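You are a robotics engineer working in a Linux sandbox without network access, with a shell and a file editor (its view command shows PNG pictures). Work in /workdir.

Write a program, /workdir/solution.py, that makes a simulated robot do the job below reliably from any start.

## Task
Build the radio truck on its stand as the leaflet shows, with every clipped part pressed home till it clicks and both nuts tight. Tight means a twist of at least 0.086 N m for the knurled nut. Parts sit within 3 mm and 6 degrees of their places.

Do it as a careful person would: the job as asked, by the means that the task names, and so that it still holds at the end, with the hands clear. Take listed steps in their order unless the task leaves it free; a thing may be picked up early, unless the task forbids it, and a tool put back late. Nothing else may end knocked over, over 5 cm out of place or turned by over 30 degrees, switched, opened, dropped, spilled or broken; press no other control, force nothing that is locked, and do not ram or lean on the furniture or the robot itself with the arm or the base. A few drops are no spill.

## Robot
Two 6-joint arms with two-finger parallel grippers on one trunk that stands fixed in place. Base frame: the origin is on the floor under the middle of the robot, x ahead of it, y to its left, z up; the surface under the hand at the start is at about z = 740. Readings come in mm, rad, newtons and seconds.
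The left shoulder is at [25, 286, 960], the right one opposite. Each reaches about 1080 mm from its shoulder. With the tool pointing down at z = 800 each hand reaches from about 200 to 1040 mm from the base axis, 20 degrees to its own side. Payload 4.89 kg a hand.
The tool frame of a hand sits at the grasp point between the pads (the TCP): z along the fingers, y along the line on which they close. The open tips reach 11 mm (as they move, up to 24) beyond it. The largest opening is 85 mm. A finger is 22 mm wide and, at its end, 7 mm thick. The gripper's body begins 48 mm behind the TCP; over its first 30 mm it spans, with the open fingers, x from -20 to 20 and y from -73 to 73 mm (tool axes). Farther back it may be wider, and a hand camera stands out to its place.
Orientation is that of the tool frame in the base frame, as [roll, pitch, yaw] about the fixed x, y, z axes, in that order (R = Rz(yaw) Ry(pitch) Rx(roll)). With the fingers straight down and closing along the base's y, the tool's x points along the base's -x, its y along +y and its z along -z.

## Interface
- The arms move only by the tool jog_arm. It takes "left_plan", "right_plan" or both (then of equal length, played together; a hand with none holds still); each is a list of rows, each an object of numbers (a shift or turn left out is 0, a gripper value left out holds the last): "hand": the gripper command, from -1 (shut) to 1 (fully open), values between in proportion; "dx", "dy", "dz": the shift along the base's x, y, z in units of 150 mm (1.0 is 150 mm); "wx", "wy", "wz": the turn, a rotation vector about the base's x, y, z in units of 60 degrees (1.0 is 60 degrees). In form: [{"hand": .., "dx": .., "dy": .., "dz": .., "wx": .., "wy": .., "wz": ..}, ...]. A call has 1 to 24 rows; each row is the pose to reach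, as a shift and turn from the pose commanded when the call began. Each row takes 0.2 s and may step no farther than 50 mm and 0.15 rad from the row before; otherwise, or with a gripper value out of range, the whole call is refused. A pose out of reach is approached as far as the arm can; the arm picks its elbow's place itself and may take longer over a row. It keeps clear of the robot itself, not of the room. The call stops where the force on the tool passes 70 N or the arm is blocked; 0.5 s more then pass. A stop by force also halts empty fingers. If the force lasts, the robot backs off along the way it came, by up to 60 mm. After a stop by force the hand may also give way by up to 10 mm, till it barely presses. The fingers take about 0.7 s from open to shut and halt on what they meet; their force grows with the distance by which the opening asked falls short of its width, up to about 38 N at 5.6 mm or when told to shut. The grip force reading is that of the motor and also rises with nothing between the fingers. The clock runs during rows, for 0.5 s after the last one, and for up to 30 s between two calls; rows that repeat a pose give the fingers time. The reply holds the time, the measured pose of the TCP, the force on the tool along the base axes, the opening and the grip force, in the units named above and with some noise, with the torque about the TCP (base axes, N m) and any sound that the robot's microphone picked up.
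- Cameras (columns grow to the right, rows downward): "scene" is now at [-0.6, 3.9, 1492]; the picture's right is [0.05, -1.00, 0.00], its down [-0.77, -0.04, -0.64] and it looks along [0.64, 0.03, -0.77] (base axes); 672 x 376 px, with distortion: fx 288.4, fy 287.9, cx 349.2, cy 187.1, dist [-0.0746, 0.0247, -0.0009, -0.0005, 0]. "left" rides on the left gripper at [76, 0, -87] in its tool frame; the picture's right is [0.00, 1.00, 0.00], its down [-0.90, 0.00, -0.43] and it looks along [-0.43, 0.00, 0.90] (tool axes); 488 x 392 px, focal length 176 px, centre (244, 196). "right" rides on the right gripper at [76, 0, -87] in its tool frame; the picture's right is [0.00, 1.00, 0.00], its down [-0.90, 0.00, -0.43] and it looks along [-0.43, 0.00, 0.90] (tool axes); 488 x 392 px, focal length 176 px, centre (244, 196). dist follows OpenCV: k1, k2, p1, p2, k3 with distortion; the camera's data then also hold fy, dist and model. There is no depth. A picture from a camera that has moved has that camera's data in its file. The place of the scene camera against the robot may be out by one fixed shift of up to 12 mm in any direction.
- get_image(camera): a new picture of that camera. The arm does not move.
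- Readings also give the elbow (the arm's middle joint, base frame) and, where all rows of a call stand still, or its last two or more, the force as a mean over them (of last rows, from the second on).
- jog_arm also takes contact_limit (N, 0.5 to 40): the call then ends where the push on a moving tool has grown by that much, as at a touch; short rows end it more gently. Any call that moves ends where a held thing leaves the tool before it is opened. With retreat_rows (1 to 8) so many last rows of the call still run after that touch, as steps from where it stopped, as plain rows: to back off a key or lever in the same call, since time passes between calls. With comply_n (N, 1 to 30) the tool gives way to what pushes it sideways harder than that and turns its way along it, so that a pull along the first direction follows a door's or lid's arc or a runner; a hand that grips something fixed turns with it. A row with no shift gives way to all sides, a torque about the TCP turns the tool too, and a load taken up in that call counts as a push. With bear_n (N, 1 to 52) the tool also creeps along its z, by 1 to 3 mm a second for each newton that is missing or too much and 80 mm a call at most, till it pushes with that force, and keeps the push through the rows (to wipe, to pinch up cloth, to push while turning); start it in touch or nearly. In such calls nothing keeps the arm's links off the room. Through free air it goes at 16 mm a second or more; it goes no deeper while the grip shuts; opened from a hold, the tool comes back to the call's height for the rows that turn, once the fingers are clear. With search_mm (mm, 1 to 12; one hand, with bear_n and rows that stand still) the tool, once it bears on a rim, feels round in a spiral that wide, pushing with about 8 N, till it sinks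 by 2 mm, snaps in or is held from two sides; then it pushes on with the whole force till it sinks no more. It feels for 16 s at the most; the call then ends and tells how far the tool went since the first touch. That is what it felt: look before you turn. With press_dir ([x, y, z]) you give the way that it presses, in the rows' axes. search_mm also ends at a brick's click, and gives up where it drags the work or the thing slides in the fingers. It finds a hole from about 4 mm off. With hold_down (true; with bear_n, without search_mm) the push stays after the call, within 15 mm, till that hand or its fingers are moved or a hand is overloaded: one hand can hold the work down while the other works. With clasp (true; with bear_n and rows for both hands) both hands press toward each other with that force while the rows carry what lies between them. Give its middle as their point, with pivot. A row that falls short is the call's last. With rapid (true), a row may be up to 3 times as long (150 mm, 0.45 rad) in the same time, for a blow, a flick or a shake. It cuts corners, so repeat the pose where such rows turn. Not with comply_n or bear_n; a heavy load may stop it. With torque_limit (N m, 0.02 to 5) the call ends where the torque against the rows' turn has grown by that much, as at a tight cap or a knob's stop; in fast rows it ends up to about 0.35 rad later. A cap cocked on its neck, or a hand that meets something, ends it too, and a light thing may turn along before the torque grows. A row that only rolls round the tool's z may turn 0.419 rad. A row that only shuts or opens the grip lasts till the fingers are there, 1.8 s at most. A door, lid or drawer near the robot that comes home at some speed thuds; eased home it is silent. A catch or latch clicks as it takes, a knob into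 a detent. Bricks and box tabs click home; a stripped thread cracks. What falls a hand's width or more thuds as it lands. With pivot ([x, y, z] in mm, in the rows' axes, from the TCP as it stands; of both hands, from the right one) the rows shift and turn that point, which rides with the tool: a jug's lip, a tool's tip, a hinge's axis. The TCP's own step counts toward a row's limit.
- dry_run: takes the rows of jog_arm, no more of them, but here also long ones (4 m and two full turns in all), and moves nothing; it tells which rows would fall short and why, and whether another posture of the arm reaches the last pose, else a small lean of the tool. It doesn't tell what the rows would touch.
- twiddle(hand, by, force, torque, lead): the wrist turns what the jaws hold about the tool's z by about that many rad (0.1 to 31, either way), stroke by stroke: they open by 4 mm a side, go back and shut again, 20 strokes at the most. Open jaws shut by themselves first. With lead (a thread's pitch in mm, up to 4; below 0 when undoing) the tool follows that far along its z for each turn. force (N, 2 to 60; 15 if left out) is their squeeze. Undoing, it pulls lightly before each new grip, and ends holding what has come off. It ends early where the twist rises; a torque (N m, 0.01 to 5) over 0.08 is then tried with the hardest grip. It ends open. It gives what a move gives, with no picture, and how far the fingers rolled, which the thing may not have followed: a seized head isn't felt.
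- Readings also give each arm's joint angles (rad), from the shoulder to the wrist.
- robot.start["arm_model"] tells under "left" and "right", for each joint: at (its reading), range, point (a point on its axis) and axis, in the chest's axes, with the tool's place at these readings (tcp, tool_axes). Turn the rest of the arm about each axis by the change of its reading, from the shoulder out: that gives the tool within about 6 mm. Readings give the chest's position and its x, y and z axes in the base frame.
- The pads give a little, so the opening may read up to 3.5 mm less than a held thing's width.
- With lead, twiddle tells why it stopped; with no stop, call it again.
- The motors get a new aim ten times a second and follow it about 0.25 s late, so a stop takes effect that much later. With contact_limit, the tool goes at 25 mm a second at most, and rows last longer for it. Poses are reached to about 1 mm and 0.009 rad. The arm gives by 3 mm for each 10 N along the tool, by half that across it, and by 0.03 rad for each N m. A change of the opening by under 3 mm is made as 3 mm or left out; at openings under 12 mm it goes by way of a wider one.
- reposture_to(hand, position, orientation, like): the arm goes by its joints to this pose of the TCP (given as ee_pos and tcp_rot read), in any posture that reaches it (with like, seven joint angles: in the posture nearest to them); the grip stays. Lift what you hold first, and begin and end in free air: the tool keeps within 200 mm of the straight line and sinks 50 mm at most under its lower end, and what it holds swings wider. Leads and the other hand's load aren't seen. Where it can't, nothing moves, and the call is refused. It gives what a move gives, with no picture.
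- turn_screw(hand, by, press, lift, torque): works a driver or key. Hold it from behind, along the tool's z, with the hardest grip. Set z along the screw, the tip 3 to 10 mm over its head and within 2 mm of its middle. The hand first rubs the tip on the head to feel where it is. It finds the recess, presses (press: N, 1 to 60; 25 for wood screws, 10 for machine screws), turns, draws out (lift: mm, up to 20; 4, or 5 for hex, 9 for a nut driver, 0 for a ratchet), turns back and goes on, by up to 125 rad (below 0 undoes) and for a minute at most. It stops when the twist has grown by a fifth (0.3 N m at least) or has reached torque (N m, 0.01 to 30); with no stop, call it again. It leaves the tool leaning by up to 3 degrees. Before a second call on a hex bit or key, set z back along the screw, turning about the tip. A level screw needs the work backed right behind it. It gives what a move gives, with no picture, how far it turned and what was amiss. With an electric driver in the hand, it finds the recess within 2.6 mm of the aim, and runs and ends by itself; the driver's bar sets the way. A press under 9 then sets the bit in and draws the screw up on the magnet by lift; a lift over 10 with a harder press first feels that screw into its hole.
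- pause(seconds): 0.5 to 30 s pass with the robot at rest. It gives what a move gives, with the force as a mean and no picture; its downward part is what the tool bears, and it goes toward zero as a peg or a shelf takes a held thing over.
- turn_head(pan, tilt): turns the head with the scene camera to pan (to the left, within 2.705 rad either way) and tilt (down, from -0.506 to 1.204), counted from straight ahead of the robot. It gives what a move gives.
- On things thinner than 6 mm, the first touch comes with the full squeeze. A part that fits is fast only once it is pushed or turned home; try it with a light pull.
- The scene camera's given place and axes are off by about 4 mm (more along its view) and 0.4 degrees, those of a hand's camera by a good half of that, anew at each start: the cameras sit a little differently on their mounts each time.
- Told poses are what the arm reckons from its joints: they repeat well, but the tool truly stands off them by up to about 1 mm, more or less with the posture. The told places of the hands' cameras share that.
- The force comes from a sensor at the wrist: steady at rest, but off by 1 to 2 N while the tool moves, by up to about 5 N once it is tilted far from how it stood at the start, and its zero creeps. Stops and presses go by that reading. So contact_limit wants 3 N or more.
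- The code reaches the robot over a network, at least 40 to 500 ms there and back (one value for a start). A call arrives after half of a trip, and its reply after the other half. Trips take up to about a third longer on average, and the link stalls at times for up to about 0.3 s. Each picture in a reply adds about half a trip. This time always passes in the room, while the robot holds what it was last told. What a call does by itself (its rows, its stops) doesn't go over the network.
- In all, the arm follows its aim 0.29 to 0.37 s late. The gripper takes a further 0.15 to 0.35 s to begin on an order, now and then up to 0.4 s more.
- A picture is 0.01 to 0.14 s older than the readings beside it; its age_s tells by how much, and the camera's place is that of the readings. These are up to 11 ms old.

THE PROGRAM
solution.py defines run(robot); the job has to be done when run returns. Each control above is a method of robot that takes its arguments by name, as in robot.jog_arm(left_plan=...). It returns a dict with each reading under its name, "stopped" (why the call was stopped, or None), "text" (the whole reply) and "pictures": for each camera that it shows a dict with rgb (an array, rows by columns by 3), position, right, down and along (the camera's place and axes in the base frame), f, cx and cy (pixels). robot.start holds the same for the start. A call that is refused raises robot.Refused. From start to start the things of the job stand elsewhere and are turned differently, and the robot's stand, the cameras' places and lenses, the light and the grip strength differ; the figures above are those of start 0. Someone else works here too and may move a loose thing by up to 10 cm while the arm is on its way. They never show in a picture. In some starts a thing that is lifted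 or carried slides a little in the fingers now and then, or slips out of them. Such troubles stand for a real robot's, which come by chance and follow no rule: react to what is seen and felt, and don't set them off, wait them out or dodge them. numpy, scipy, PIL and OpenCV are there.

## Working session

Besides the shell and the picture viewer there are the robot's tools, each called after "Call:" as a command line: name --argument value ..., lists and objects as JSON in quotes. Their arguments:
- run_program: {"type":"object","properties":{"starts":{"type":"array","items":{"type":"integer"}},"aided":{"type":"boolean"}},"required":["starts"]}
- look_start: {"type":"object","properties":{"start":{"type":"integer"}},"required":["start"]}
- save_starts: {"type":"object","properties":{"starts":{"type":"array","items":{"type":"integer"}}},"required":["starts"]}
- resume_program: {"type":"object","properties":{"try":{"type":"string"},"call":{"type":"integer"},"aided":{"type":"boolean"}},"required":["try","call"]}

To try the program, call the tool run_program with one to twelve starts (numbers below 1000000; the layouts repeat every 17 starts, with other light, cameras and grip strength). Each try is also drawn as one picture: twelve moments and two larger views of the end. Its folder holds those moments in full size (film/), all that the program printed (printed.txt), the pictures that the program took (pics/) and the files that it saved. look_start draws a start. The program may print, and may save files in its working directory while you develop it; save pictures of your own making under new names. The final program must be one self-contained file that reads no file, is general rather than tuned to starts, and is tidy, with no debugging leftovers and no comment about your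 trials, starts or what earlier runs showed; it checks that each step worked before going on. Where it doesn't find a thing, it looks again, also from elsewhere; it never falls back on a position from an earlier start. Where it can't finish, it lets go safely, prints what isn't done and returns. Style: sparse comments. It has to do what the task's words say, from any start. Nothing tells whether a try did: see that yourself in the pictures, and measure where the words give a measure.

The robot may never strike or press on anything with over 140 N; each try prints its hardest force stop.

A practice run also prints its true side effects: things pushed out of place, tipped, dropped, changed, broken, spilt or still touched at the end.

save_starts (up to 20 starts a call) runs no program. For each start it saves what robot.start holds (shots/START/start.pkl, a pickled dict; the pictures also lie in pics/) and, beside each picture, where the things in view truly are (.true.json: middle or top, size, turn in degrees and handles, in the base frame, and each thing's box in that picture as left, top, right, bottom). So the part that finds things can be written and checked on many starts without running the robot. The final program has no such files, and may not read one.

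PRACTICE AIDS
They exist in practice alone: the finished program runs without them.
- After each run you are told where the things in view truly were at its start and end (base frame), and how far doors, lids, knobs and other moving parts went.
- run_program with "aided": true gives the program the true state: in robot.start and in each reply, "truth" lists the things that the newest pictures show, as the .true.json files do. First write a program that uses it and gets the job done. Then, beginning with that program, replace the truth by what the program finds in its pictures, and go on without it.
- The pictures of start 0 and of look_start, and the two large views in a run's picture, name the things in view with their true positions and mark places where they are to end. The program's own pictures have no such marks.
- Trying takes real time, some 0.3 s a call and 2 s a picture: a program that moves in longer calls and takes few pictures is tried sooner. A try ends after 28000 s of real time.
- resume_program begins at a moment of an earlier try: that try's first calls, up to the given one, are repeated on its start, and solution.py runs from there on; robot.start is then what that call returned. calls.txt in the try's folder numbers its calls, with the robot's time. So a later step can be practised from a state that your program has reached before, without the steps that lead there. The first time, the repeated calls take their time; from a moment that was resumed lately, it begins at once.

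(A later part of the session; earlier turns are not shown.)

Call:
run_program --starts '[102,103,104,106,107,108,109,110,111,112]' --aided true

```text
start 102: the program ran to its end; ended at 1962 s after 740 calls; force stops 0; side effects: none; picture: runs/030_start102/film.png
truly, at the start (base frame, mm): geared axle middle [643.0, 257.0, 784.0], turned -7.0 degrees; plain axle middle [546.0, 477.0, 778.0], turned -17.0 degrees; battery pack middle [450.0, 255.0, 762.0], turned 134.0 degrees; battery strap middle [750.0, 391.0, 760.0], turned -97.0 degrees; truck body middle [783.0, -306.0, 780.0], turned -119.0 degrees; truck motor middle [472.0, 368.0, 766.0], turned 88.0 degrees; axle keeper middle [499.0, 95.0, 766.0], turned 31.0 degrees; axle keeper middle [466.0, 471.0, 759.0], turned 171.0 degrees; steering servo middle [427.0, 333.0, 755.0], turned 109.0 degrees; receiver middle [429.0, 75.0, 748.0], turned 174.0 degrees; knurled nut middle [406.0, -37.0, 746.0], turned 69.0 degrees; knurled nut middle [639.0, -17.0, 760.0], turned 81.0 degrees; bumper middle [559.0, -204.0, 762.0], turned 159.0 degrees; bumper middle [449.0, -282.0, 760.0], turned -71.0 degrees; post stopper middle [640.0, -230.0, 761.0], turned 103.0 degrees; post stopper middle [495.0, -32.0, 761.0], turned 117.0 degrees
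truly, at the end (base frame, mm): geared axle middle [582.0, 129.0, 794.0], turned -90.0 degrees; plain axle middle [584.0, -44.0, 794.0], turned -90.0 degrees; truck body middle [584.0, 41.0, 831.0], turned -90.0 degrees; bumper middle [584.0, -88.0, 789.0], turned 90.0 degrees; bumper middle [583.0, 170.0, 789.0], turned 90.0 degrees; post stopper middle [584.0, -63.0, 832.0], turned 36.0 degrees; post stopper middle [583.0, 147.0, 832.0], turned 134.0 degrees; spoiler middle [584.0, 117.0, 842.0], turned -90.0 degrees; lamp bar middle [584.0, 37.0, 861.0], turned -90.0 degrees; aerial tube middle [611.0, -25.0, 888.0], turned -135.0 degrees; racing car middle [490.0, -506.0, 758.0], turned -82.0 degrees

start 103: the program ran to its end; ended at 1684 s after 684 calls; force stops 0; side effects: none; picture: runs/030_start103/film.png
truly, at the start (base frame, mm): geared axle middle [725.0, 215.0, 784.0], turned -90.0 degrees; plain axle middle [815.0, 315.0, 778.0], turned 109.0 degrees; battery pack middle [461.0, 206.0, 749.0], turned -15.0 degrees; battery strap middle [735.0, -126.0, 760.0], turned -53.0 degrees; truck body middle [816.0, -340.0, 783.0], turned 136.0 degrees; truck motor middle [531.0, 364.0, 766.0], turned -42.0 degrees; axle keeper middle [469.0, -25.0, 752.0], turned -46.0 degrees; axle keeper middle [597.0, 427.0, 759.0], turned -164.0 degrees; steering servo middle [466.0, 277.0, 746.0], turned -147.0 degrees; receiver middle [545.0, 16.0, 762.0], turned -95.0 degrees; knurled nut middle [458.0, 156.0, 746.0], turned 66.0 degrees; knurled nut middle [672.0, -309.0, 760.0], turned 179.0 degrees; bumper middle [487.0, -257.0, 748.0], turned 3.0 degrees; bumper middle [541.0, -409.0, 762.0], turned 6.0 degrees; post stopper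 middle [560.0, 107.0, 761.0], turned 151.0 degrees; post stopper middle [675.0, 132.0, 761.0], turned -37.0 degrees
truly, at the end (base frame, mm): geared axle middle [633.0, 79.0, 794.0], turned -90.0 degrees; plain axle middle [633.0, -94.0, 794.0], turned 90.0 degrees; truck body middle [634.0, -10.0, 831.0], turned -90.0 degrees; bumper middle [634.0, 120.0, 789.0], turned 90.0 degrees; bumper middle [633.0, -138.0, 789.0], turned 90.0 degrees; post stopper middle [633.0, -113.0, 832.0], turned 149.0 degrees; post stopper middle [633.0, 97.0, 832.0], turned -112.0 degrees; spoiler middle [634.0, 66.0, 842.0], turned -90.0 degrees; lamp bar middle [634.0, -14.0, 861.0], turned -91.0 degrees; aerial tube middle [660.0, -76.0, 888.0], turned -57.0 degrees

start 104: the program ran to its end; ended at 1750 s after 664 calls; force stops 0; side effects: none; picture: runs/030_start104/film.png
truly, at the start (base frame, mm): geared axle middle [450.0, 191.0, 770.0], turned -166.0 degrees; plain axle middle [725.0, 300.0, 784.0], turned -90.0 degrees; battery pack middle [477.0, 384.0, 756.0], turned 49.0 degrees; battery strap middle [545.0, 30.0, 760.0], turned 58.0 degrees; truck body middle [743.0, -315.0, 784.0], turned -90.0 degrees; truck motor middle [750.0, 372.0, 766.0], turned 170.0 degrees; axle keeper middle [675.0, 440.0, 759.0], turned 130.0 degrees; axle keeper middle [587.0, 200.0, 766.0], turned 165.0 degrees; steering servo middle [501.0, 457.0, 746.0], turned -9.0 degrees; receiver middle [546.0, 464.0, 753.0], turned 161.0 degrees; knurled nut middle [543.0, 145.0, 760.0], turned 79.0 degrees; knurled nut middle [576.0, -252.0, 760.0], turned -41.0 degrees; bumper middle [477.0, 7.0, 748.0], turned -37.0 degrees; bumper middle [479.0, -89.0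, 749.0], turned 65.0 degrees; post stopper middle [792.0, -66.0, 761.0], turned 94.0 degrees; post stopper middle [678.0, -313.0, 761.0], turned 129.0 degrees
truly, at the end (base frame, mm): geared axle middle [633.0, 78.0, 794.0], turned -89.0 degrees; plain axle middle [633.0, -95.0, 794.0], turned 91.0 degrees; battery pack middle [633.0, -2.0, 790.0], turned -90.0 degrees; battery strap middle [633.0, -1.0, 806.0], turned 89.0 degrees; truck body middle [633.0, -10.0, 831.0], turned -90.0 degrees; truck motor middle [634.0, 58.0, 794.0], turned -90.0 degrees; axle keeper middle [633.0, 78.0, 809.0], turned 90.0 degrees; knurled nut middle [633.0, 37.0, 809.0], turned -18.0 degrees; bumper middle [633.0, 119.0, 789.0], turned -90.0 degrees; bumper middle [633.0, -139.0, 789.0], turned -90.0 degrees; post stopper middle [633.0, 96.0, 832.0], turned 107.0 degrees; post stopper middle [633.0, -114.0, 832.0], turned 71.0 degrees; spoiler middle [633.0, 66.0, 842.0], turned -90.0 degrees; lamp bar middle [633.0, -14.0, 861.0], turned -90.0 degrees; aerial tube middle [660.0, -76.0, 888.0], turned -8.0 degrees

start 106: the program ran to its end; ended at 2251 s after 816 calls; force stops 0; side effects: none; picture: runs/030_start106/film.png
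truly, at the start (base frame, mm): geared axle middle [825.0, 315.0, 784.0], turned -90.0 degrees; plain axle middle [872.0, 442.0, 784.0], turned -128.0 degrees; battery pack middle [588.0, 202.0, 758.0], turned 168.0 degrees; battery strap middle [796.0, 195.0, 760.0], turned -116.0 degrees; truck body middle [844.0, -262.0, 784.0], turned -91.0 degrees; truck motor middle [672.0, 618.0, 752.0], turned -86.0 degrees; axle keeper middle [592.0, 339.0, 752.0], turned -1.0 degrees; axle keeper middle [563.0, 426.0, 752.0], turned 107.0 degrees; steering servo middle [865.0, 159.0, 760.0], turned -45.0 degrees; receiver middle [657.0, 223.0, 762.0], turned -88.0 degrees; knurled nut middle [807.0, 68.0, 760.0], turned 75.0 degrees; knurled nut middle [726.0, -78.0, 760.0], turned 155.0 degrees; bumper middle [656.0, -161.0, 762.0], turned -69.0 degrees; bumper middle [593.0, -18.0, 757.0], turned -38.0 degrees; post stopper middle [548.0, 1.0, 747.0], turned -66.0 degrees; post stopper middle [803.0, 119.0, 761.0], turned -70.0 degrees
truly, at the end (base frame, mm): geared axle middle [732.0, 178.0, 794.0], turned -89.0 degrees; plain axle middle [733.0, 5.0, 794.0], turned 90.0 degrees; truck body middle [734.0, 90.0, 831.0], turned -90.0 degrees; bumper middle [733.0, 219.0, 789.0], turned -90.0 degrees; bumper middle [734.0, -39.0, 789.0], turned 90.0 degrees; post stopper middle [733.0, 196.0, 832.0], turned -43.0 degrees; post stopper middle [734.0, -14.0, 832.0], turned -103.0 degrees; spoiler middle [733.0, 166.0, 842.0], turned -90.0 degrees; lamp bar middle [734.0, 86.0, 861.0], turned -90.0 degrees; aerial tube middle [761.0, 24.0, 888.0], turned -121.0 degrees

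start 107: the program ran to its end; ended at 2104 s after 907 calls; force stops 0; side effects: none; picture: runs/030_start107/film.png
truly, at the start (base frame, mm): geared axle middle [566.0, 264.0, 778.0], turned -86.0 degrees; plain axle middle [844.0, 534.0, 778.0], turned -1.0 degrees; battery pack middle [636.0, 511.0, 763.0], turned -175.0 degrees; battery strap middle [843.0, 246.0, 760.0], turned 97.0 degrees; truck body middle [872.0, -266.0, 784.0], turned -118.0 degrees; truck motor middle [788.0, 355.0, 766.0], turned 99.0 degrees; axle keeper middle [592.0, 359.0, 759.0], turned -68.0 degrees; axle keeper middle [749.0, 562.0, 752.0], turned -97.0 degrees; steering servo middle [613.0, 458.0, 760.0], turned 167.0 degrees; receiver middle [795.0, 254.0, 762.0], turned 14.0 degrees; knurled nut middle [538.0, 37.0, 746.0], turned 131.0 degrees; knurled nut middle [674.0, 155.0, 760.0], turned -128.0 degrees; bumper middle [636.0, 88.0, 762.0], turned -148.0 degrees; bumper middle [612.0, -297.0, 762.0], turned -13.0 degrees; post stopper middle [841.0, -44.0, 761.0], turned -176.0 degrees; post stopper middle [811.0, -15.0, 761.0], turned -13.0 degrees
truly, at the end (base frame, mm): geared axle middle [732.0, 178.0, 794.0], turned -90.0 degrees; plain axle middle [732.0, 5.0, 794.0], turned -90.0 degrees; battery pack middle [732.0, 99.0, 790.0], turned 90.0 degrees; battery strap middle [733.0, 98.0, 806.0], turned 90.0 degrees; truck body middle [733.0, 91.0, 831.0], turned -90.0 degrees; truck motor middle [733.0, 159.0, 794.0], turned -91.0 degrees; axle keeper middle [733.0, 178.0, 809.0], turned 90.0 degrees; steering servo middle [717.0, 35.0, 796.0], turned -90.0 degrees; receiver middle [748.0, 35.0, 789.0], turned -89.0 degrees;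 knurled nut middle [733.0, 137.0, 809.0], turned 133.0 degrees; bumper middle [732.0, 219.0, 789.0], turned 90.0 degrees; bumper middle [733.0, -39.0, 789.0], turned 90.0 degrees; post stopper middle [818.0, -137.0, 761.0], turned 95.0 degrees; spoiler middle [575.0, -95.0, 758.0], turned 73.0 degrees; lamp bar middle [738.0, -108.0, 760.0], turned -74.0 degrees; aerial tube middle [750.0, -165.0, 818.0], turned -90.0 degrees
stopped at 15

start 108: the program ran to its end; ended at 1830 s after 698 calls; force stops 0; side effects: none; picture: runs/030_start108/film.png
truly, at the start (base frame, mm): geared axle middle [417.0, 251.0, 778.0], turned -79.0 degrees; plain axle middle [702.0, 437.0, 784.0], turned -101.0 degrees; battery pack middle [696.0, 525.0, 763.0], turned -25.0 degrees; battery strap middle [669.0, -28.0, 760.0], turned -101.0 degrees; truck body middle [696.0, -243.0, 784.0], turned 88.0 degrees; truck motor middle [502.0, 566.0, 752.0], turned 63.0 degrees; axle keeper middle [566.0, 441.0, 765.0], turned -176.0 degrees; axle keeper middle [427.0, 109.0, 752.0], turned 165.0 degrees; steering servo middle [652.0, 212.0, 760.0], turned 129.0 degrees; receiver middle [483.0, 378.0, 762.0], turned -105.0 degrees; knurled nut middle [717.0, 187.0, 760.0], turned -60.0 degrees; knurled nut middle [702.0, 144.0, 760.0], turned -100.0 degrees; bumper middle [516.0, 99.0, 762.0], turned -83.0 degrees; bumper middle [432.0, -121.0, 756.0], turned 67.0 degrees; spoiler middle [470.0, -200.0, 771.0], turned -67.0 degrees; lamp bar middle [509.0, -55.0, 760.0], turned -49.0 degrees
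truly, at the end (base frame, mm): geared axle middle [582.0, 178.0, 794.0], turned -90.0 degrees; plain axle middle [584.0, 5.0, 794.0], turned 90.0 degrees; battery pack middle [583.0, 98.0, 790.0], turned -90.0 degrees; truck body middle [583.0, 90.0, 831.0], turned -90.0 degrees; truck motor middle [583.0, 158.0, 794.0], turned -90.0 degrees; axle keeper middle [583.0, 178.0, 809.0], turned 90.0 degrees; bumper middle [583.0, 219.0, 789.0], turned -89.0 degrees; bumper middle [584.0, -39.0, 789.0], turned 90.0 degrees; post stopper middle [584.0, -14.0, 832.0], turned 96.0 degrees; post stopper middle [583.0, 196.0, 832.0], turned -127.0 degrees; spoiler middle [583.0, 166.0, 842.0], turned -90.0 degrees; lamp bar middle [583.0, 86.0, 861.0], turned -90.0 degrees; aerial tube middle [611.0, 24.0, 888.0], turned -36.0 degrees; racing car middle [490.0, -456.0, 758.0], turned -82.0 degrees; car controller middle [580.0, -455.0, 756.0], turned -96.0 degrees

start 109: the program ran to its end; ended at 8842 s after 4859 calls; force stops 0; side effects: none; picture: runs/030_start109/film.png
truly, at the start (base frame, mm): geared axle middle [675.0, 215.0, 784.0], turned -90.0 degrees; plain axle middle [403.0, 311.0, 777.0], turned 117.0 degrees; battery pack middle [497.0, 463.0, 757.0], turned -107.0 degrees; battery strap middle [499.0, 40.0, 760.0], turned 37.0 degrees; truck body middle [784.0, -348.0, 782.0], turned 170.0 degrees; truck motor middle [633.0, 437.0, 766.0], turned -96.0 degrees; axle keeper middle [408.0, 4.0, 752.0], turned 40.0 degrees; axle keeper middle [610.0, 298.0, 766.0], turned 100.0 degrees; steering servo middle [422.0, 151.0, 746.0], turned -109.0 degrees; receiver middle [778.0, 299.0, 748.0], turned 114.0 degrees; knurled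 nut middle [475.0, 146.0, 760.0], turned 77.0 degrees; knurled nut middle [720.0, 82.0, 760.0], turned 32.0 degrees; bumper middle [413.0, -79.0, 748.0], turned 170.0 degrees; bumper middle [651.0, -133.0, 762.0], turned 176.0 degrees; post stopper middle [750.0, -176.0, 761.0], turned -147.0 degrees; post stopper middle [590.0, -447.0, 761.0], turned -176.0 degrees
truly, at the end (base frame, mm): geared axle middle [577.0, 108.0, 794.0], turned -90.0 degrees; plain axle middle [576.0, -65.0, 794.0], turned 90.0 degrees; truck body middle [576.0, 21.0, 831.0], turned -90.0 degrees; bumper middle [577.0, 149.0, 789.0], turned -90.0 degrees; bumper middle [575.0, -109.0, 789.0], turned -90.0 degrees; post stopper middle [575.0, -84.0, 832.0], turned -125.0 degrees; post stopper middle [577.0, 126.0, 832.0], turned -136.0 degrees; spoiler middle [452.0, -347.0, 764.0], turned 114.0 degrees; lamp bar middle [484.0, -251.0, 760.0], turned 87.0 degrees; aerial tube middle [771.0, -214.0, 744.0], turned -180.0 degrees; racing car middle [490.0, -556.0, 758.0], turned -82.0 degrees
stopped at 16

start 110: the program ran to its end; ended at 744 s after 381 calls; force stops 0; side effects: none; picture: runs/030_start110/film.png
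truly, at the start (base frame, mm): geared axle middle [533.0, 550.0, 770.0], turned -69.0 degrees; plain axle middle [725.0, 300.0, 784.0], turned -90.0 degrees; battery pack middle [586.0, 159.0, 763.0], turned 165.0 degrees; battery strap middle [719.0, 104.0, 760.0], turned -13.0 degrees; truck body middle [783.0, -406.0, 784.0], turned 135.0 degrees; truck motor middle [761.0, 403.0, 766.0], turned 77.0 degrees; axle keeper middle [489.0, 172.0, 759.0], turned -76.0 degrees; axle keeper middle [832.0, 310.0, 750.0], turned 4.0 degrees; steering servo middle [487.0, 67.0, 751.0], turned -7.0 degrees; receiver middle [459.0, 284.0, 748.0], turned 12.0 degrees; knurled nut middle [729.0, 6.0, 760.0], turned -70.0 degrees; knurled nut middle [461.0, -134.0, 746.0], turned 141.0 degrees; bumper middle [557.0, -36.0, 762.0], turned 153.0 degrees; bumper middle [730.0, -179.0, 762.0], turned -6.0 degrees; post stopper middle [683.0, -211.0, 761.0], turned 149.0 degrees; post stopper middle [795.0, 138.0, 761.0], turned 96.0 degrees
truly, at the end (base frame, mm): plain axle middle [725.0, 300.0, 784.0], turned -90.0 degrees; battery pack middle [586.0, 159.0, 763.0], turned 165.0 degrees; battery strap middle [422.0, 17.0, 746.0], turned -60.0 degrees; truck body middle [783.0, -406.0, 784.0], turned 135.0 degrees; truck motor middle [634.0, 58.0, 794.0], turned -90.0 degrees; axle keeper middle [489.0, 172.0, 759.0], turned -76.0 degrees; axle keeper middle [832.0, 310.0, 750.0], turned 4.0 degrees; steering servo middle [487.0, 67.0, 751.0], turned -7.0 degrees; receiver middle [459.0, 284.0, 748.0], turned 12.0 degrees; knurled nut middle [461.0, -134.0, 746.0], turned 141.0 degrees; bumper middle [557.0, -36.0, 762.0], turned 153.0 degrees; bumper middle [730.0,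 -179.0, 762.0], turned -6.0 degrees; spoiler middle [476.0, -324.0, 757.0], turned -49.0 degrees; lamp bar middle [621.0, -395.0, 760.0], turned 135.0 degrees; aerial tube middle [650.0, -265.0, 818.0], turned -90.0 degrees
stopped at 1

start 111: the program ran to its end; ended at 1668 s after 649 calls; force stops 0; side effects: none; picture: runs/030_start111/film.png
truly, at the start (base frame, mm): geared axle middle [775.0, 265.0, 784.0], turned -90.0 degrees; plain axle middle [550.0, 223.0, 778.0], turned 119.0 degrees; battery pack middle [798.0, 461.0, 763.0], turned 74.0 degrees; battery strap middle [802.0, 49.0, 760.0], turned 58.0 degrees; truck body middle [793.0, -265.0, 784.0], turned -90.0 degrees; truck motor middle [518.0, 328.0, 752.0], turned 65.0 degrees; axle keeper middle [593.0, 26.0, 766.0], turned -73.0 degrees; axle keeper middle [510.0, 392.0, 752.0], turned -76.0 degrees; steering servo middle [801.0, 399.0, 760.0], turned -121.0 degrees; receiver middle [699.0, 516.0, 748.0], turned -79.0 degrees; knurled nut middle [658.0, -139.0, 760.0], turned 120.0 degrees; bumper middle [609.0, 105.0, 762.0], turned -175.0 degrees; bumper middle [537.0, -182.0, 756.0], turned 55.0 degrees; post stopper middle [563.0, -66.0, 761.0], turned 98.0 degrees; post stopper middle [518.0, 60.0, 747.0], turned -7.0 degrees; spoiler middle [684.0, -290.0, 771.0], turned -164.0 degrees
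truly, at the end (base frame, mm): geared axle middle [682.0, 128.0, 794.0], turned -89.0 degrees; plain axle middle [685.0, -45.0, 794.0], turned 91.0 degrees; truck body middle [684.0, 40.0, 831.0], turned -90.0 degrees; bumper middle [682.0, 169.0, 789.0], turned -89.0 degrees; bumper middle [684.0, -89.0, 789.0], turned 91.0 degrees; post stopper middle [684.0, -64.0, 832.0], turned 105.0 degrees; post stopper middle [683.0, 146.0, 832.0], turned 14.0 degrees; spoiler middle [683.0, 116.0, 842.0], turned -90.0 degrees; lamp bar middle [684.0, 36.0, 861.0], turned -90.0 degrees; aerial tube middle [711.0, -26.0, 888.0], turned -89.0 degrees

start 112: the program ran to its end; ended at 1608 s after 643 calls; force stops 0; side effects: none; picture: runs/030_start112/film.png
truly, at the start (base frame, mm): geared axle middle [675.0, 315.0, 784.0], turned -90.0 degrees; plain axle middle [418.0, 406.0, 770.0], turned 170.0 degrees; battery pack middle [558.0, 475.0, 763.0], turned 111.0 degrees; battery strap middle [661.0, 155.0, 760.0], turned -88.0 degrees; truck body middle [753.0, -172.0, 784.0], turned 179.0 degrees; truck motor middle [678.0, 569.0, 761.0], turned 165.0 degrees; axle keeper middle [469.0, 298.0, 759.0], turned 89.0 degrees; axle keeper middle [646.0, 409.0, 766.0], turned -50.0 degrees; steering servo middle [565.0, 535.0, 760.0], turned -20.0 degrees; receiver middle [776.0, 337.0, 748.0], turned 0.0 degrees; knurled nut middle [663.0, -96.0, 760.0], turned 127.0 degrees; knurled nut middle [543.0, -77.0, 760.0], turned -111.0 degrees; bumper middle [553.0, -148.0, 762.0], turned -118.0 degrees; bumper middle [435.0, -249.0, 748.0], turned 30.0 degrees; post stopper middle [722.0, 139.0, 761.0], turned 133.0 degrees; post stopper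 middle [467.0, 161.0, 761.0], turned 78.0 degrees
truly, at the end (base frame, mm): geared axle middle [581.0, 178.0, 794.0], turned -89.0 degrees; plain axle middle [584.0, 5.0, 794.0], turned 91.0 degrees; battery pack middle [583.0, 98.0, 790.0], turned -89.0 degrees; battery strap middle [583.0, 98.0, 806.0], turned -90.0 degrees; truck body middle [753.0, -172.0, 784.0], turned 179.0 degrees; truck motor middle [582.0, 157.0, 794.0], turned 91.0 degrees; axle keeper middle [584.0, 5.0, 809.0], turned -90.0 degrees; axle keeper middle [582.0, 178.0, 809.0], turned -89.0 degrees; steering servo middle [567.0, 35.0, 796.0], turned -90.0 degrees; receiver middle [598.0, 35.0, 789.0], turned -90.0 degrees; knurled nut middle [583.0, 59.0, 809.0], turned 143.0 degrees; knurled nut middle [583.0, 137.0, 809.0], turned -67.0 degrees; bumper middle [528.0, -161.0, 762.0], turned -90.0 degrees; bumper middle [435.0, -249.0, 748.0], turned 30.0 degrees; post stopper middle [722.0, 139.0, 761.0], turned 133.0 degrees; post stopper middle [467.0, 161.0, 761.0], turned 78.0 degrees
stopped at 11
```

```bash
cd /workdir; ls; ls runs | tail -20; wc -l src/*.py dev/*.py; cat tools/n.sh
```

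```text
dev
pics
runs
shots
solution.py
src
start0
tools
v
026_start13
026_start14
026_start15
026_start16
026_start8
027_start0
027_start3
028_start0
028_start3
029_start5
030_start102
030_start103
030_start104
030_start106
030_start107
030_start108
030_start109
030_start110
030_start111
030_start112
   211 src/a_geometry.py
   138 src/b1_models.py
    29 src/b2_gripper.py
    36 src/b3_bench.py
    66 src/b4_parts.py
   285 src/c_vision.py
   142 src/d_arm.py
   121 src/e_scene.py
   139 src/g_find.py
   200 src/h_grasp.py
   160 src/i_look.py
   238 src/j_build.py
    20 dev/e1.py
    13 dev/e2.py
    13 dev/e3.py
    26 dev/e4.py
     5 dev/full.py
     3 dev/peek.py
    51 dev/rec.py
    11 dev/survey.py
    18 dev/wall.py
    29 dev/x.py
  1954 total
#!/bin/bash
# compact notes: n.sh RUN [from-checkpoint [to]]
f=$(ls -d /workdir/runs/$1*)/notes.txt
awk -v a="${2:--1}" -v b="${3:-99}" 'BEGIN{c=-1} /======== checkpoint/{c=$4} c>=a&&c<=b' $f | grep -v "  borne" | cut -c1-${W:-200}
```

```bash
cd /workdir; cat src/i_look.py src/j_build.py
```

```text
# ---------------------------------------------------------------- looking

def parking(arm):
    return upright((320, 350 * arm.side, 1100))


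class Looker:
    def __init__(self, robot):
        self.sounds = []
        self.arms = [Arm(robot, 'left', self.sounds), Arm(robot, 'right', self.sounds)]
        self.scene = None

    def other(self, arm):
        return self.arms[arm is self.arms[0]]

    def park(self, arm):
        if distance(arm.aim, parking(arm)) > 5:
            self.go(arm, parking(arm), WIDEST)

    def travel(self, arm, goal, opening=None):
        self.park(self.other(arm))
        self.go(arm, goal, opening, 2)

    def go(self, arm, goal, opening=None, rest=0):
        way = find_way(arm, self.scene, goal, arm.opening if opening is None else opening)
        if way is None:
            raise Trouble(f'the {arm.name} arm has no clear way')
        if arm.follow(way, opening, rest):
            raise Trouble(f'the {arm.name} arm was stopped: {arm.stopped}')

    def can_stand(self, arm, tool):
        return clearance(gripper(85), tool, self.scene.obstacles()) > 12 and arm_clearance(arm, tool, self.scene) > 5

    def look_from(self, arm, tool):
        self.travel(arm, tool, WIDEST)
        return arm.look()

    def tour(self, arm, stations):
        """A view from the first pose of each station at which the arm can stand."""
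        tools = [next((tool for tool in station if self.can_stand(arm, tool)), None) for station in stations]
        return [self.look_from(arm, tool) for tool in tools if tool is not None]

    def find_truck(self):
        chassis = SOLIDS['chassis']
        table = 740.0
        grid = np.stack(np.meshgrid(np.arange(300, 950, 3.0), np.arange(-450, 450, 3.0), [table - TABLE]), -1)[:, :, 0]
        for x, y in ((480, 200), (400, 170), (560, 260)):
            for arm in self.arms:
                arm.move(at_height(arm.aim, table + 310), WIDEST)
                arm.move(upright((x, y * arm.side, table + 310)), rest=1)
            views = [arm.look() for arm in self.arms]
            places = [search(chassis, GREY, [EZ], point, views, lambda _: table - TABLE + chassis.low[2], 2000, 0)[0][1]
                      for point in blobs(GREY, grid, views, 60, 5)]
            scores = [np.subtract(*agreement(chassis, place, views)) for place in places]
            if max(scores, default=0) > 0.5:
                place = places[np.argmax(scores)]
                return place if place[0, 1] > 0 else place @ turn(EZ, 180)
        raise Trouble('the chassis is not to be seen')

    def round_truck(self, arm):
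        stations = ((-140, 20, 180), (-85, 28, 165), (-30, 0, 260), (25, 15, 185), (80, 28, 165), (135, 0, 200))
        return self.tour(arm, [[viewpoint(self.scene.truck[:3, 3], arm.side * (yaw - less * np.sign(yaw)), tilt, height + more)
                                for more in (0, 60) for less in (0, 15, 30)] for yaw, tilt, height in stations])

    def over_bench(self, arm, varied):
        stations = []
        for row, y in enumerate((-95, 55, 205)):
            for x in (90, 245, 400)[::1 - 2 * (row % 2)]:
                dx, dy, yaw = RANDOM.uniform(-50, 50, 3) * varied
                stations.append([pose(apply(self.scene.room, np.array([share * dx - arm.side * x, y + share * dy, height]))) @
                                 turn(EX, lean * arm.side) @ turn(EZ, share * yaw) @ DOWN
                                 for height in (165, 210) for share in (1, 0) for lean in (0, 10, 20)])
        return self.tour(arm, stations)

    def calibrate(self, arm, views):
        """Views of the chassis from all round place both it and the camera on its mount."""
        scene = self.scene

        def fit(guess):
            arm.mount[:] = 0
            guess = pose((*guess[:2, 3], scene.table - TABLE), levelled(guess)[:3, :3])
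            found = refine(SOLIDS['chassis'], guess, views, (9, 9, 0.7, 0.001, 0.001, 0.1), (9, 9, 7, 6, 5, 4, 4, 3, 3, 2, 2, 1.5), calibrate=True)
            return found, arm.mount.copy()

        best, _ = max((fit(scene.truck @ turn(EZ, yaw)) for yaw in (0, -2, 2, -4, 4)), key=lambda entry: entry[0].support)
        best, arm.mount[:] = max((fit(best.place @ turn(EZ, yaw)) for yaw in (0, 180)), key=lambda entry: entry[0].support)
        scene.truck, scene.room, scene.table = best.place, levelled(best.place), best.place[2, 3] + TABLE
        note('calibrated', arm.name, fmt(best.place), round(best.support, 2), arm.mount * [1, 1, 1, 57, 57, 57])

    def survey(self, first=False):
        views = []
        for arm in self.arms[::-1]:
            near = self.round_truck(arm)
            if first:
                self.calibrate(arm, near)
            views += near + self.over_bench(arm, not first)
        if first:
            find_leaflet(self.scene, views)
        take_stock(self.scene, views)
        note('SURVEY', views[0].index, views[-1].index, [(t.kind, apply(inverse(self.scene.room), t.middle).round().astype(int).tolist()) for t in self.scene.loose])

    def viewpoints(self, arm, thing):
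        """Up to three poses that show a thing from close by and from well apart."""
        yaws, tilts, asides, mores = np.array(list(itertools.product(range(-180, 180, 15), (22, 10, 0), (0, -30, 30), (0, 45)))).T
        tools = [viewpoint(thing.middle, yaw, tilt, 135 + 0.6 * thing.solid.radius + more, aside) for yaw, tilt, aside, more in zip(yaws, tilts, asides, mores)]
        eyes = np.array([apply(tool, CAMERA[:3, 3]) for tool in tools])
        sights, screens = unit(eyes - thing.middle), self.scene.round_about(thing)
        costs = 0.5 * (22 - tilts) + 0.4 * abs(asides) + 0.4 * mores + 0.05 * abs(yaws + 20 * arm.side) + RANDOM.uniform(0, 3, len(tools))
        marks = apply(thing.place, thing.solid.skin[0][:40])

        @functools.cache
        def hindrance(index):
            if not self.can_stand(arm, tools[index]):
                return np.inf
            hidden = [solid.cast(apply(inverse(place), eyes[index]), (marks - eyes[index]) @ place[:3, :3])[0] < 0.98 for solid, place in screens]
            return 60 * np.any(hidden, axis=0).mean()

        chosen, apart = [], np.full(len(tools), 60.0)
        for _ in range(3):
            possible = (index for index in np.argsort(costs - apart) if apart[index] > 15 and np.isfinite(hindrance(index)))
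            best = min(itertools.islice(possible, 20), key=lambda index: costs[index] - apart[index] + hindrance(index), default=None)
            if best is not None:
                chosen.append(tools[best])
                apart = np.minimum(apart, np.degrees(np.arccos((sights @ sights[best]).clip(-1, 1))))
        chosen.sort(key=lambda tool: arm.solve(tool)[5])
        return chosen if arm.joints[5] < 0 else chosen[::-1]

    def close_views(self, thing):
        for arm in sorted(self.arms, key=lambda arm: arm.side * (self.scene.truck[1, 3] - thing.middle[1])):
            if len(tools := self.viewpoints(arm, thing)) > 1:
                return [self.look_from(arm, tool) for tool in tools]
        raise Trouble(f'the {thing.kind} lies where it cannot be seen well')

    def examine(self, thing):
        """Tells whether the thing is there, and notes exactly how it and its close neighbours lie."""
        scene = self.scene
        if not thing.examined:
            views = self.close_views(thing)
            found = identify(thing, scene, views)
            note('examine', thing.kind, [v.index for v in views], fmt(inverse(scene.room) @ found.place), f's{found.support:.2f} m{found.match:.2f}', 'moved', round(np.linalg.norm(thing.middle - Thing(thing.kind, found.place).middle), 1))
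            if convincing(thing.kind, found, scene.doubts(thing)):
                thing.place, thing.examined = found.place, True
                for other in scene.loose:
                    if not other.examined and gap(thing.solid, thing.place, other.solid, other.place, 45) < 45:
                        found = identify(other, scene, views)
                        other.place = found.place if convincing(other.kind, found, 0) else other.place
            else:
                scene.mistaken.append(thing)
                scene.loose.remove(thing)
        return thing.examined

    def locate(self, kind):
        for _ in range(5):
            things = [thing for thing in self.scene.loose if thing.kind == kind]
            if things and self.examine(best := max(things, key=lambda thing: round(thing.place[2, 2], 1) + 0.01 * thing.examined)):
                return best
            self.survey()
        raise Trouble(f'the {kind} is not to be found')


# ---------------------------------------------------------------- handling

SLIDES = [np.array([x, 0, z, 0, pitch, 0]) for x in (0, -4, 4) for z in (0, -4, 4, 8) for pitch in (0, -0.2, 0.2)]
THREAD = 4.4
TIGHT = 0.125


class Handler(Looker):
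    def pick(self, thing, plan):
        arm, grasp = plan.arm, plan.grasp
        tool = plan.start @ grasp.tool
        self.travel(arm, tool @ shift(z=-40), plan.opening)
        view = arm.look()
        fit = refine(thing.solid, thing.place, [view], (1.5, 1.5, 0.4, 0.005, 0.005, 0.02), (4, 3, 2, 2, 1.5), self.scene.round_about(thing))
        note('hover', view.index, difference(fit.place, thing.place) * [1, 1, 1, 57, 57, 57], f's{fit.support:.2f} l{fit.length:.0f}', np.round(agreement(thing.solid, fit.place, [view]), 2))
        thing.examined = False
        if fit.support < 0.35 or distance(fit.place, thing.place) > 3:
            raise Trouble(f'the {thing.kind} has been moved')
        tool = pose(fit.place[:3, 3] - thing.place[:3, 3]) @ tool
        arm.settle(tool @ shift(z=-36))
        if arm.move(tool, rest=1, contact_limit=6) and distance(arm.tool, tool) > 3:
            arm.move(arm.aim @ shift(z=-30))
            raise Trouble(f'the fingers met something on the way to the {thing.kind}')
        short = apply(inverse(arm.tool), tool[:3, 3]) * (1, 0, 1)
        arm.grip(0)
        note('gripped', arm.opening, grasp.width, short, arm.force)
        if not -4.5 < arm.opening - grasp.width < 2.5:
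            self.release(arm, plan.opening)
            raise Trouble(f'the fingers did not close on the {thing.kind}')
        arm.load = Load(thing, pose(short) @ inverse(grasp.tool), grasp.width)
        self.scene.loose.remove(thing)
        self.scene.mistaken += [Thing(thing.kind, thing.place)] * (thing.kind == 'aerial')
        arm.rise(25)

    def release(self, arm, opening=None):
        load, arm.load = arm.load, None
        arm.grip(opening or loosened(load.width))
        arm.rise(45)

    def sight_load(self, arm, view):
        """Finds where the held part now sits between the pads."""
        thing, held, _ = arm.load

        def merit(fit):
            moved = difference(inverse(view.tool) @ fit.place, held)
            return fit.support + 0.3 * np.subtract(*agreement(thing.solid, fit.place, [view])) - 0.015 * np.linalg.norm(moved * (1, 1, 1, 20, 20, 20))

        fits = [refine(thing.solid, view.tool @ nudged(held, slide), [view], (1.5, 0.3, 1.5, 0.02, 0.04, 0.02), (4, 3, 2, 2, 1.5), frame=view.tool[:3, :3])
                for slide in SLIDES]
        best = max(fits, key=lambda fit: merit(fit) + (0.05 + 4 / fit.length) * (fit is fits[0]))
        note('held', view.index, thing.kind, difference(inverse(view.tool) @ best.place, held) * [1, 1, 1, 57, 57, 57], f's{best.support:.2f} l{best.length:.0f}', np.round(agreement(thing.solid, best.place, [view]), 2), 'first' if best is fits[0] else 'SLID', f'{max(map(merit, fits)) - merit(fits[0]):.2f}')
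        arm.load = arm.load._replace(held=inverse(view.tool) @ best.place)

    def put_down(self, arm, end):
        thing = arm.load.thing
        self.travel(arm, shift(z=25) @ end @ inverse(arm.load.held))
        self.sight_load(arm, arm.look())
        goal = end @ inverse(arm.load.held)
        arm.settle(shift(z=20) @ goal)
        arm.move(shift(z=-0.5) @ goal, contact_limit=4)
        note('put', fmt(inverse(self.scene.room) @ end), difference(arm.tool, goal)[:3], arm.force)
        thing.place = end
        self.release(arm)
        self.scene.loose.append(thing)

    def lay_open(self, thing):
        """Lays a thing in the open and more nearly upright; if it is hemmed in, one of its neighbours instead."""
        scene = self.scene
        spaces = {other: gap(thing.solid, thing.place, other.solid, other.place, 70) for other in scene.loose if other is not thing and other.kind != 'aerial'}
        for one in [thing] + sorted((other for other in spaces if spaces[other] < 70), key=spaces.get):
            if not self.examine(one):
                return self.survey()
            if plan := plan_put_down(self.arms, scene, one):
                note('-- lay open', one.kind, plan.arm.name, fmt(plan.grasp.tool), plan.grasp.width, round(plan.cost, 1))
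                self.pick(one, plan)
                return self.put_down(plan.arm, plan.end)
        thing.examined = False
        raise Trouble(f'there is no room to take the {thing.kind}')

    def free_hands(self):
        """After a trouble: lifts the hands clear and lays down what they hold."""
        self.scene.busy_hand = []
        for arm in sorted(self.arms, key=lambda arm: bool(arm.load)):
            if arm.aim[2, 3] < self.scene.table + 150:
                arm.rise(35)
            if arm.load:
                self.put_down(arm, resting_place(arm, self.scene))


class Builder(Handler):
    def sight_truck(self, view, screens=()):
        scene = self.scene
        fit = refine(scene.assembly(), scene.truck, [view], (2, 2, 0.3, 0.001, 0.001, 0.02), (5, 3, 2, 2, 1.5), screens)
        note('truck', difference(fit.place, scene.truck) * [1, 1, 1, 57, 57, 57], f's{fit.support:.2f} l{fit.length:.0f}')
        if fit.support > 0.35:
            scene.truck = fit.place

    def push(self, arm, forces):
        """Presses ever harder till a clip snaps; tells whether one did."""
        for force in forces:
            if 'snap' not in self.sounds:
                arm.bear(force)
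                note('  borne', force, fmt(inverse(self.scene.truck) @ arm.tool), arm.force)
        arm.bear(2)
        return 'snap' in self.sounds

    def insert(self, arm, step, end):
        """Lowers the held part into its seat; returns how far above it the part stays."""
        goal = self.scene.truck @ end @ inverse(arm.load.held)
        arm.settle(shift(z=step.entry + 2) @ goal)
        arm.move(shift(z=-4) @ goal, contact_limit=4)
        note('touch', difference(arm.tool, goal)[:3], arm.force)
        arm.bear(6)
        note('borne', difference(arm.tool, goal)[:3], arm.force)
        if arm.tool[2, 3] - goal[2, 3] > step.catch:
            arm.bear(8, search_mm=3)
            note('SEARCHED', difference(arm.tool, goal)[:3], arm.force)
        height = arm.tool[2, 3] - goal[2, 3]
        self.push(arm, range(11, step.force + 1, 3) if height <= step.catch else ())
        return height

    def press_home(self, thing):
        """Presses a fitted part from above with the shut fingertips; tells whether it snapped in."""
        scene = self.scene
        place = scene.truck @ thing.place
        summit = apply(place, EZ * (200 - thing.solid.cast(200 * EZ, -EZ[None])[0][0]))
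        stances = [(arm, upright(summit + (finger_tip(0) + 2) * EZ, yaw)) for arm in self.arms for yaw in range(0, 360, 30)]
        costs = [stance_cost(arm, tool, 0, 0, scene, scene.obstacles(), EZ) + distance(arm.aim, tool) / 100 for arm, tool in stances]
        if not np.isfinite(min(costs)):
            return False
        arm, tool = stances[np.argmin(costs)]
        self.travel(arm, shift(z=35) @ tool, 0)
        arm.settle(shift(z=10) @ tool)
        self.sounds.clear()
        arm.move(shift(z=-8) @ tool, contact_limit=4)
        note('fingertips', difference(arm.tool, tool)[:3] + (0, 0, 2), arm.force)
        snapped = self.push(arm, range(12, 41, 4))
        arm.rise(40)
        return snapped

    def tighten(self, arm, nut):
        """Runs a nut down its stud till the twist rises, and tries it once more."""
        scene = self.scene
        centre = apply(scene.truck, nut.place[:3, 3])
        opening = loosened(15.6, 9)
        others = [(solid, place) for solid, place in scene.obstacles() if np.linalg.norm(place[:3, 3] - centre) > 1]
        height = next(z for z in np.arange(-1, 4, 0.5) if z == 3.5 or all(
            clearance(gripper(spread), upright(centre + (z + finger_tip(spread)) * EZ, yaw), others) > 0.7 for yaw in range(0, 180, 15) for spread in (16, 24)))
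        tools = [upright(centre + (height + finger_tip(15.6)) * EZ, yaw) for yaw in range(0, 360, 30)]
        tool = min(tools, key=lambda tool: np.inf if (joints := arm.solve(tool)) is None else abs(joints[5]))
        self.go(arm, shift(z=35) @ tool, opening, 1)
        rolled = []
        for _ in range(6):
            tool = pose(tool[:3, 3], arm.tool[:3, :3])
            arm.aim = arm.tool
            arm.move(tool, rest=1, contact_limit=5)
            reply = arm.ask('twiddle', hand=arm.name, by=31, force=15, torque=TIGHT, lead=0.05)
            rolled.append(abs(reply['fingers rolled']))
            note('twiddled', height, rolled, fmt(inverse(scene.truck) @ arm.tool), arm.opening, arm.force)
            if tight := 'torque' in (arm.stopped or '') and rolled[-1] < 0.5:
                break
        arm.aim = arm.tool
        arm.rise(40)
        return tight

    def hold_down(self, arm):
        """The other hand bears on the body, opposite the aerial's socket, so that it cannot rock and lever off its stoppers."""
        scene, helper = self.scene, self.other(arm)
        point = apply(scene.truck, np.array([-55, -28, DECK + 6]))
        scene.busy_hand = [(gripper(13), arm.aim), (arm.load.thing.solid, arm.aim @ arm.load.held)]
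        lean = pose(point) @ turn(scene.truck[:3, 1], -20 * np.sign(scene.truck[:3, 0] @ (arm.tool[:3, 3] - point)))
        tools = [lean @ upright(finger_tip(0) * EZ, yaw) for yaw in range(0, 360, 30)]
        tool = min(tools, key=lambda tool: stance_cost(helper, tool, 0, 0, scene, scene.obstacles(), EZ))
        self.go(helper, shift(z=15) @ tool, 0, 1)
        scene.busy_hand = []
        helper.move(shift(z=-12) @ tool, contact_limit=3)
        helper.bear(7, hold_down=True)
        note('holding', fmt(inverse(scene.truck) @ helper.tool), helper.force)

    def mount(self, step, thing, plan):
        scene, arm = self.scene, plan.arm
        seat = inverse(scene.truck) @ plan.end
        end = shift(z=THREAD * (step.kind == 'nut')) @ seat
        note('-- mount', step.kind, arm.name, fmt(plan.grasp.tool), plan.grasp.width, round(plan.cost, 1))
        self.pick(thing, plan)
        self.travel(arm, scene.truck @ shift(z=step.entry + 8) @ end @ inverse(arm.load.held))
        if step.kind == 'aerial':
            self.hold_down(arm)
        self.sounds.clear()
        for _ in range(3):
            view = arm.look()
            self.sight_load(arm, view)
            self.sight_truck(view, [(thing.solid, view.tool @ arm.load.held)])
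            if self.insert(arm, step, end) <= step.catch or 'snap' in self.sounds:
                break
            arm.move(scene.truck @ shift(z=step.entry + 8) @ end @ inverse(arm.load.held), rest=2)
        else:
            raise Trouble(f'the {step.kind} does not go into its seat')
        self.release(arm)
        if step.kind == 'aerial':
            self.other(arm).rise(40)
            self.park(self.other(arm))
        thing.place = seat
        scene.fitted.append(thing)
        if step.force and 'snap' not in self.sounds and not self.press_home(thing):
            note('!! NO SNAP')
        if step.kind == 'nut' and not self.tighten(arm, thing):
            note('!! NOT TIGHT')
        view = arm.look()
        fit = refine(thing.solid, scene.truck @ seat, [view], (3, 3, 1, 0.05, 0.05, 0.05), screens=scene.built()[:-1])
        note('seated', view.index, difference(fit.place, scene.truck @ seat) * [1, 1, 1, 57, 57, 57], f's{fit.support:.2f} l{fit.length:.0f}', self.sounds)

    def fit(self, step):
        for _ in range(14):
            try:
                if cluttering := in_the_way(step, self.scene):
                    self.lay_open(cluttering[0])
                    continue
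                thing = self.locate(step.kind)
                if plan := plan_move(self.arms, self.scene, thing, seatings(step, self.scene), True):
                    return self.mount(step, thing, plan)
                self.lay_open(thing)
            except Trouble as trouble:
                note('!! TROUBLE', trouble)
                self.free_hands()
        raise Trouble(f'the {step.kind} could not be fitted')

    def build(self):
        if self.scene is None:
            self.scene = Scene(self.find_truck())
            self.survey(first=True)
        while len(self.scene.fitted) < len(STEPS):
            checkpoint(self, len(self.scene.fitted))
            self.fit(STEPS[len(self.scene.fitted)])
        for arm in self.arms:
            self.park(arm)
```

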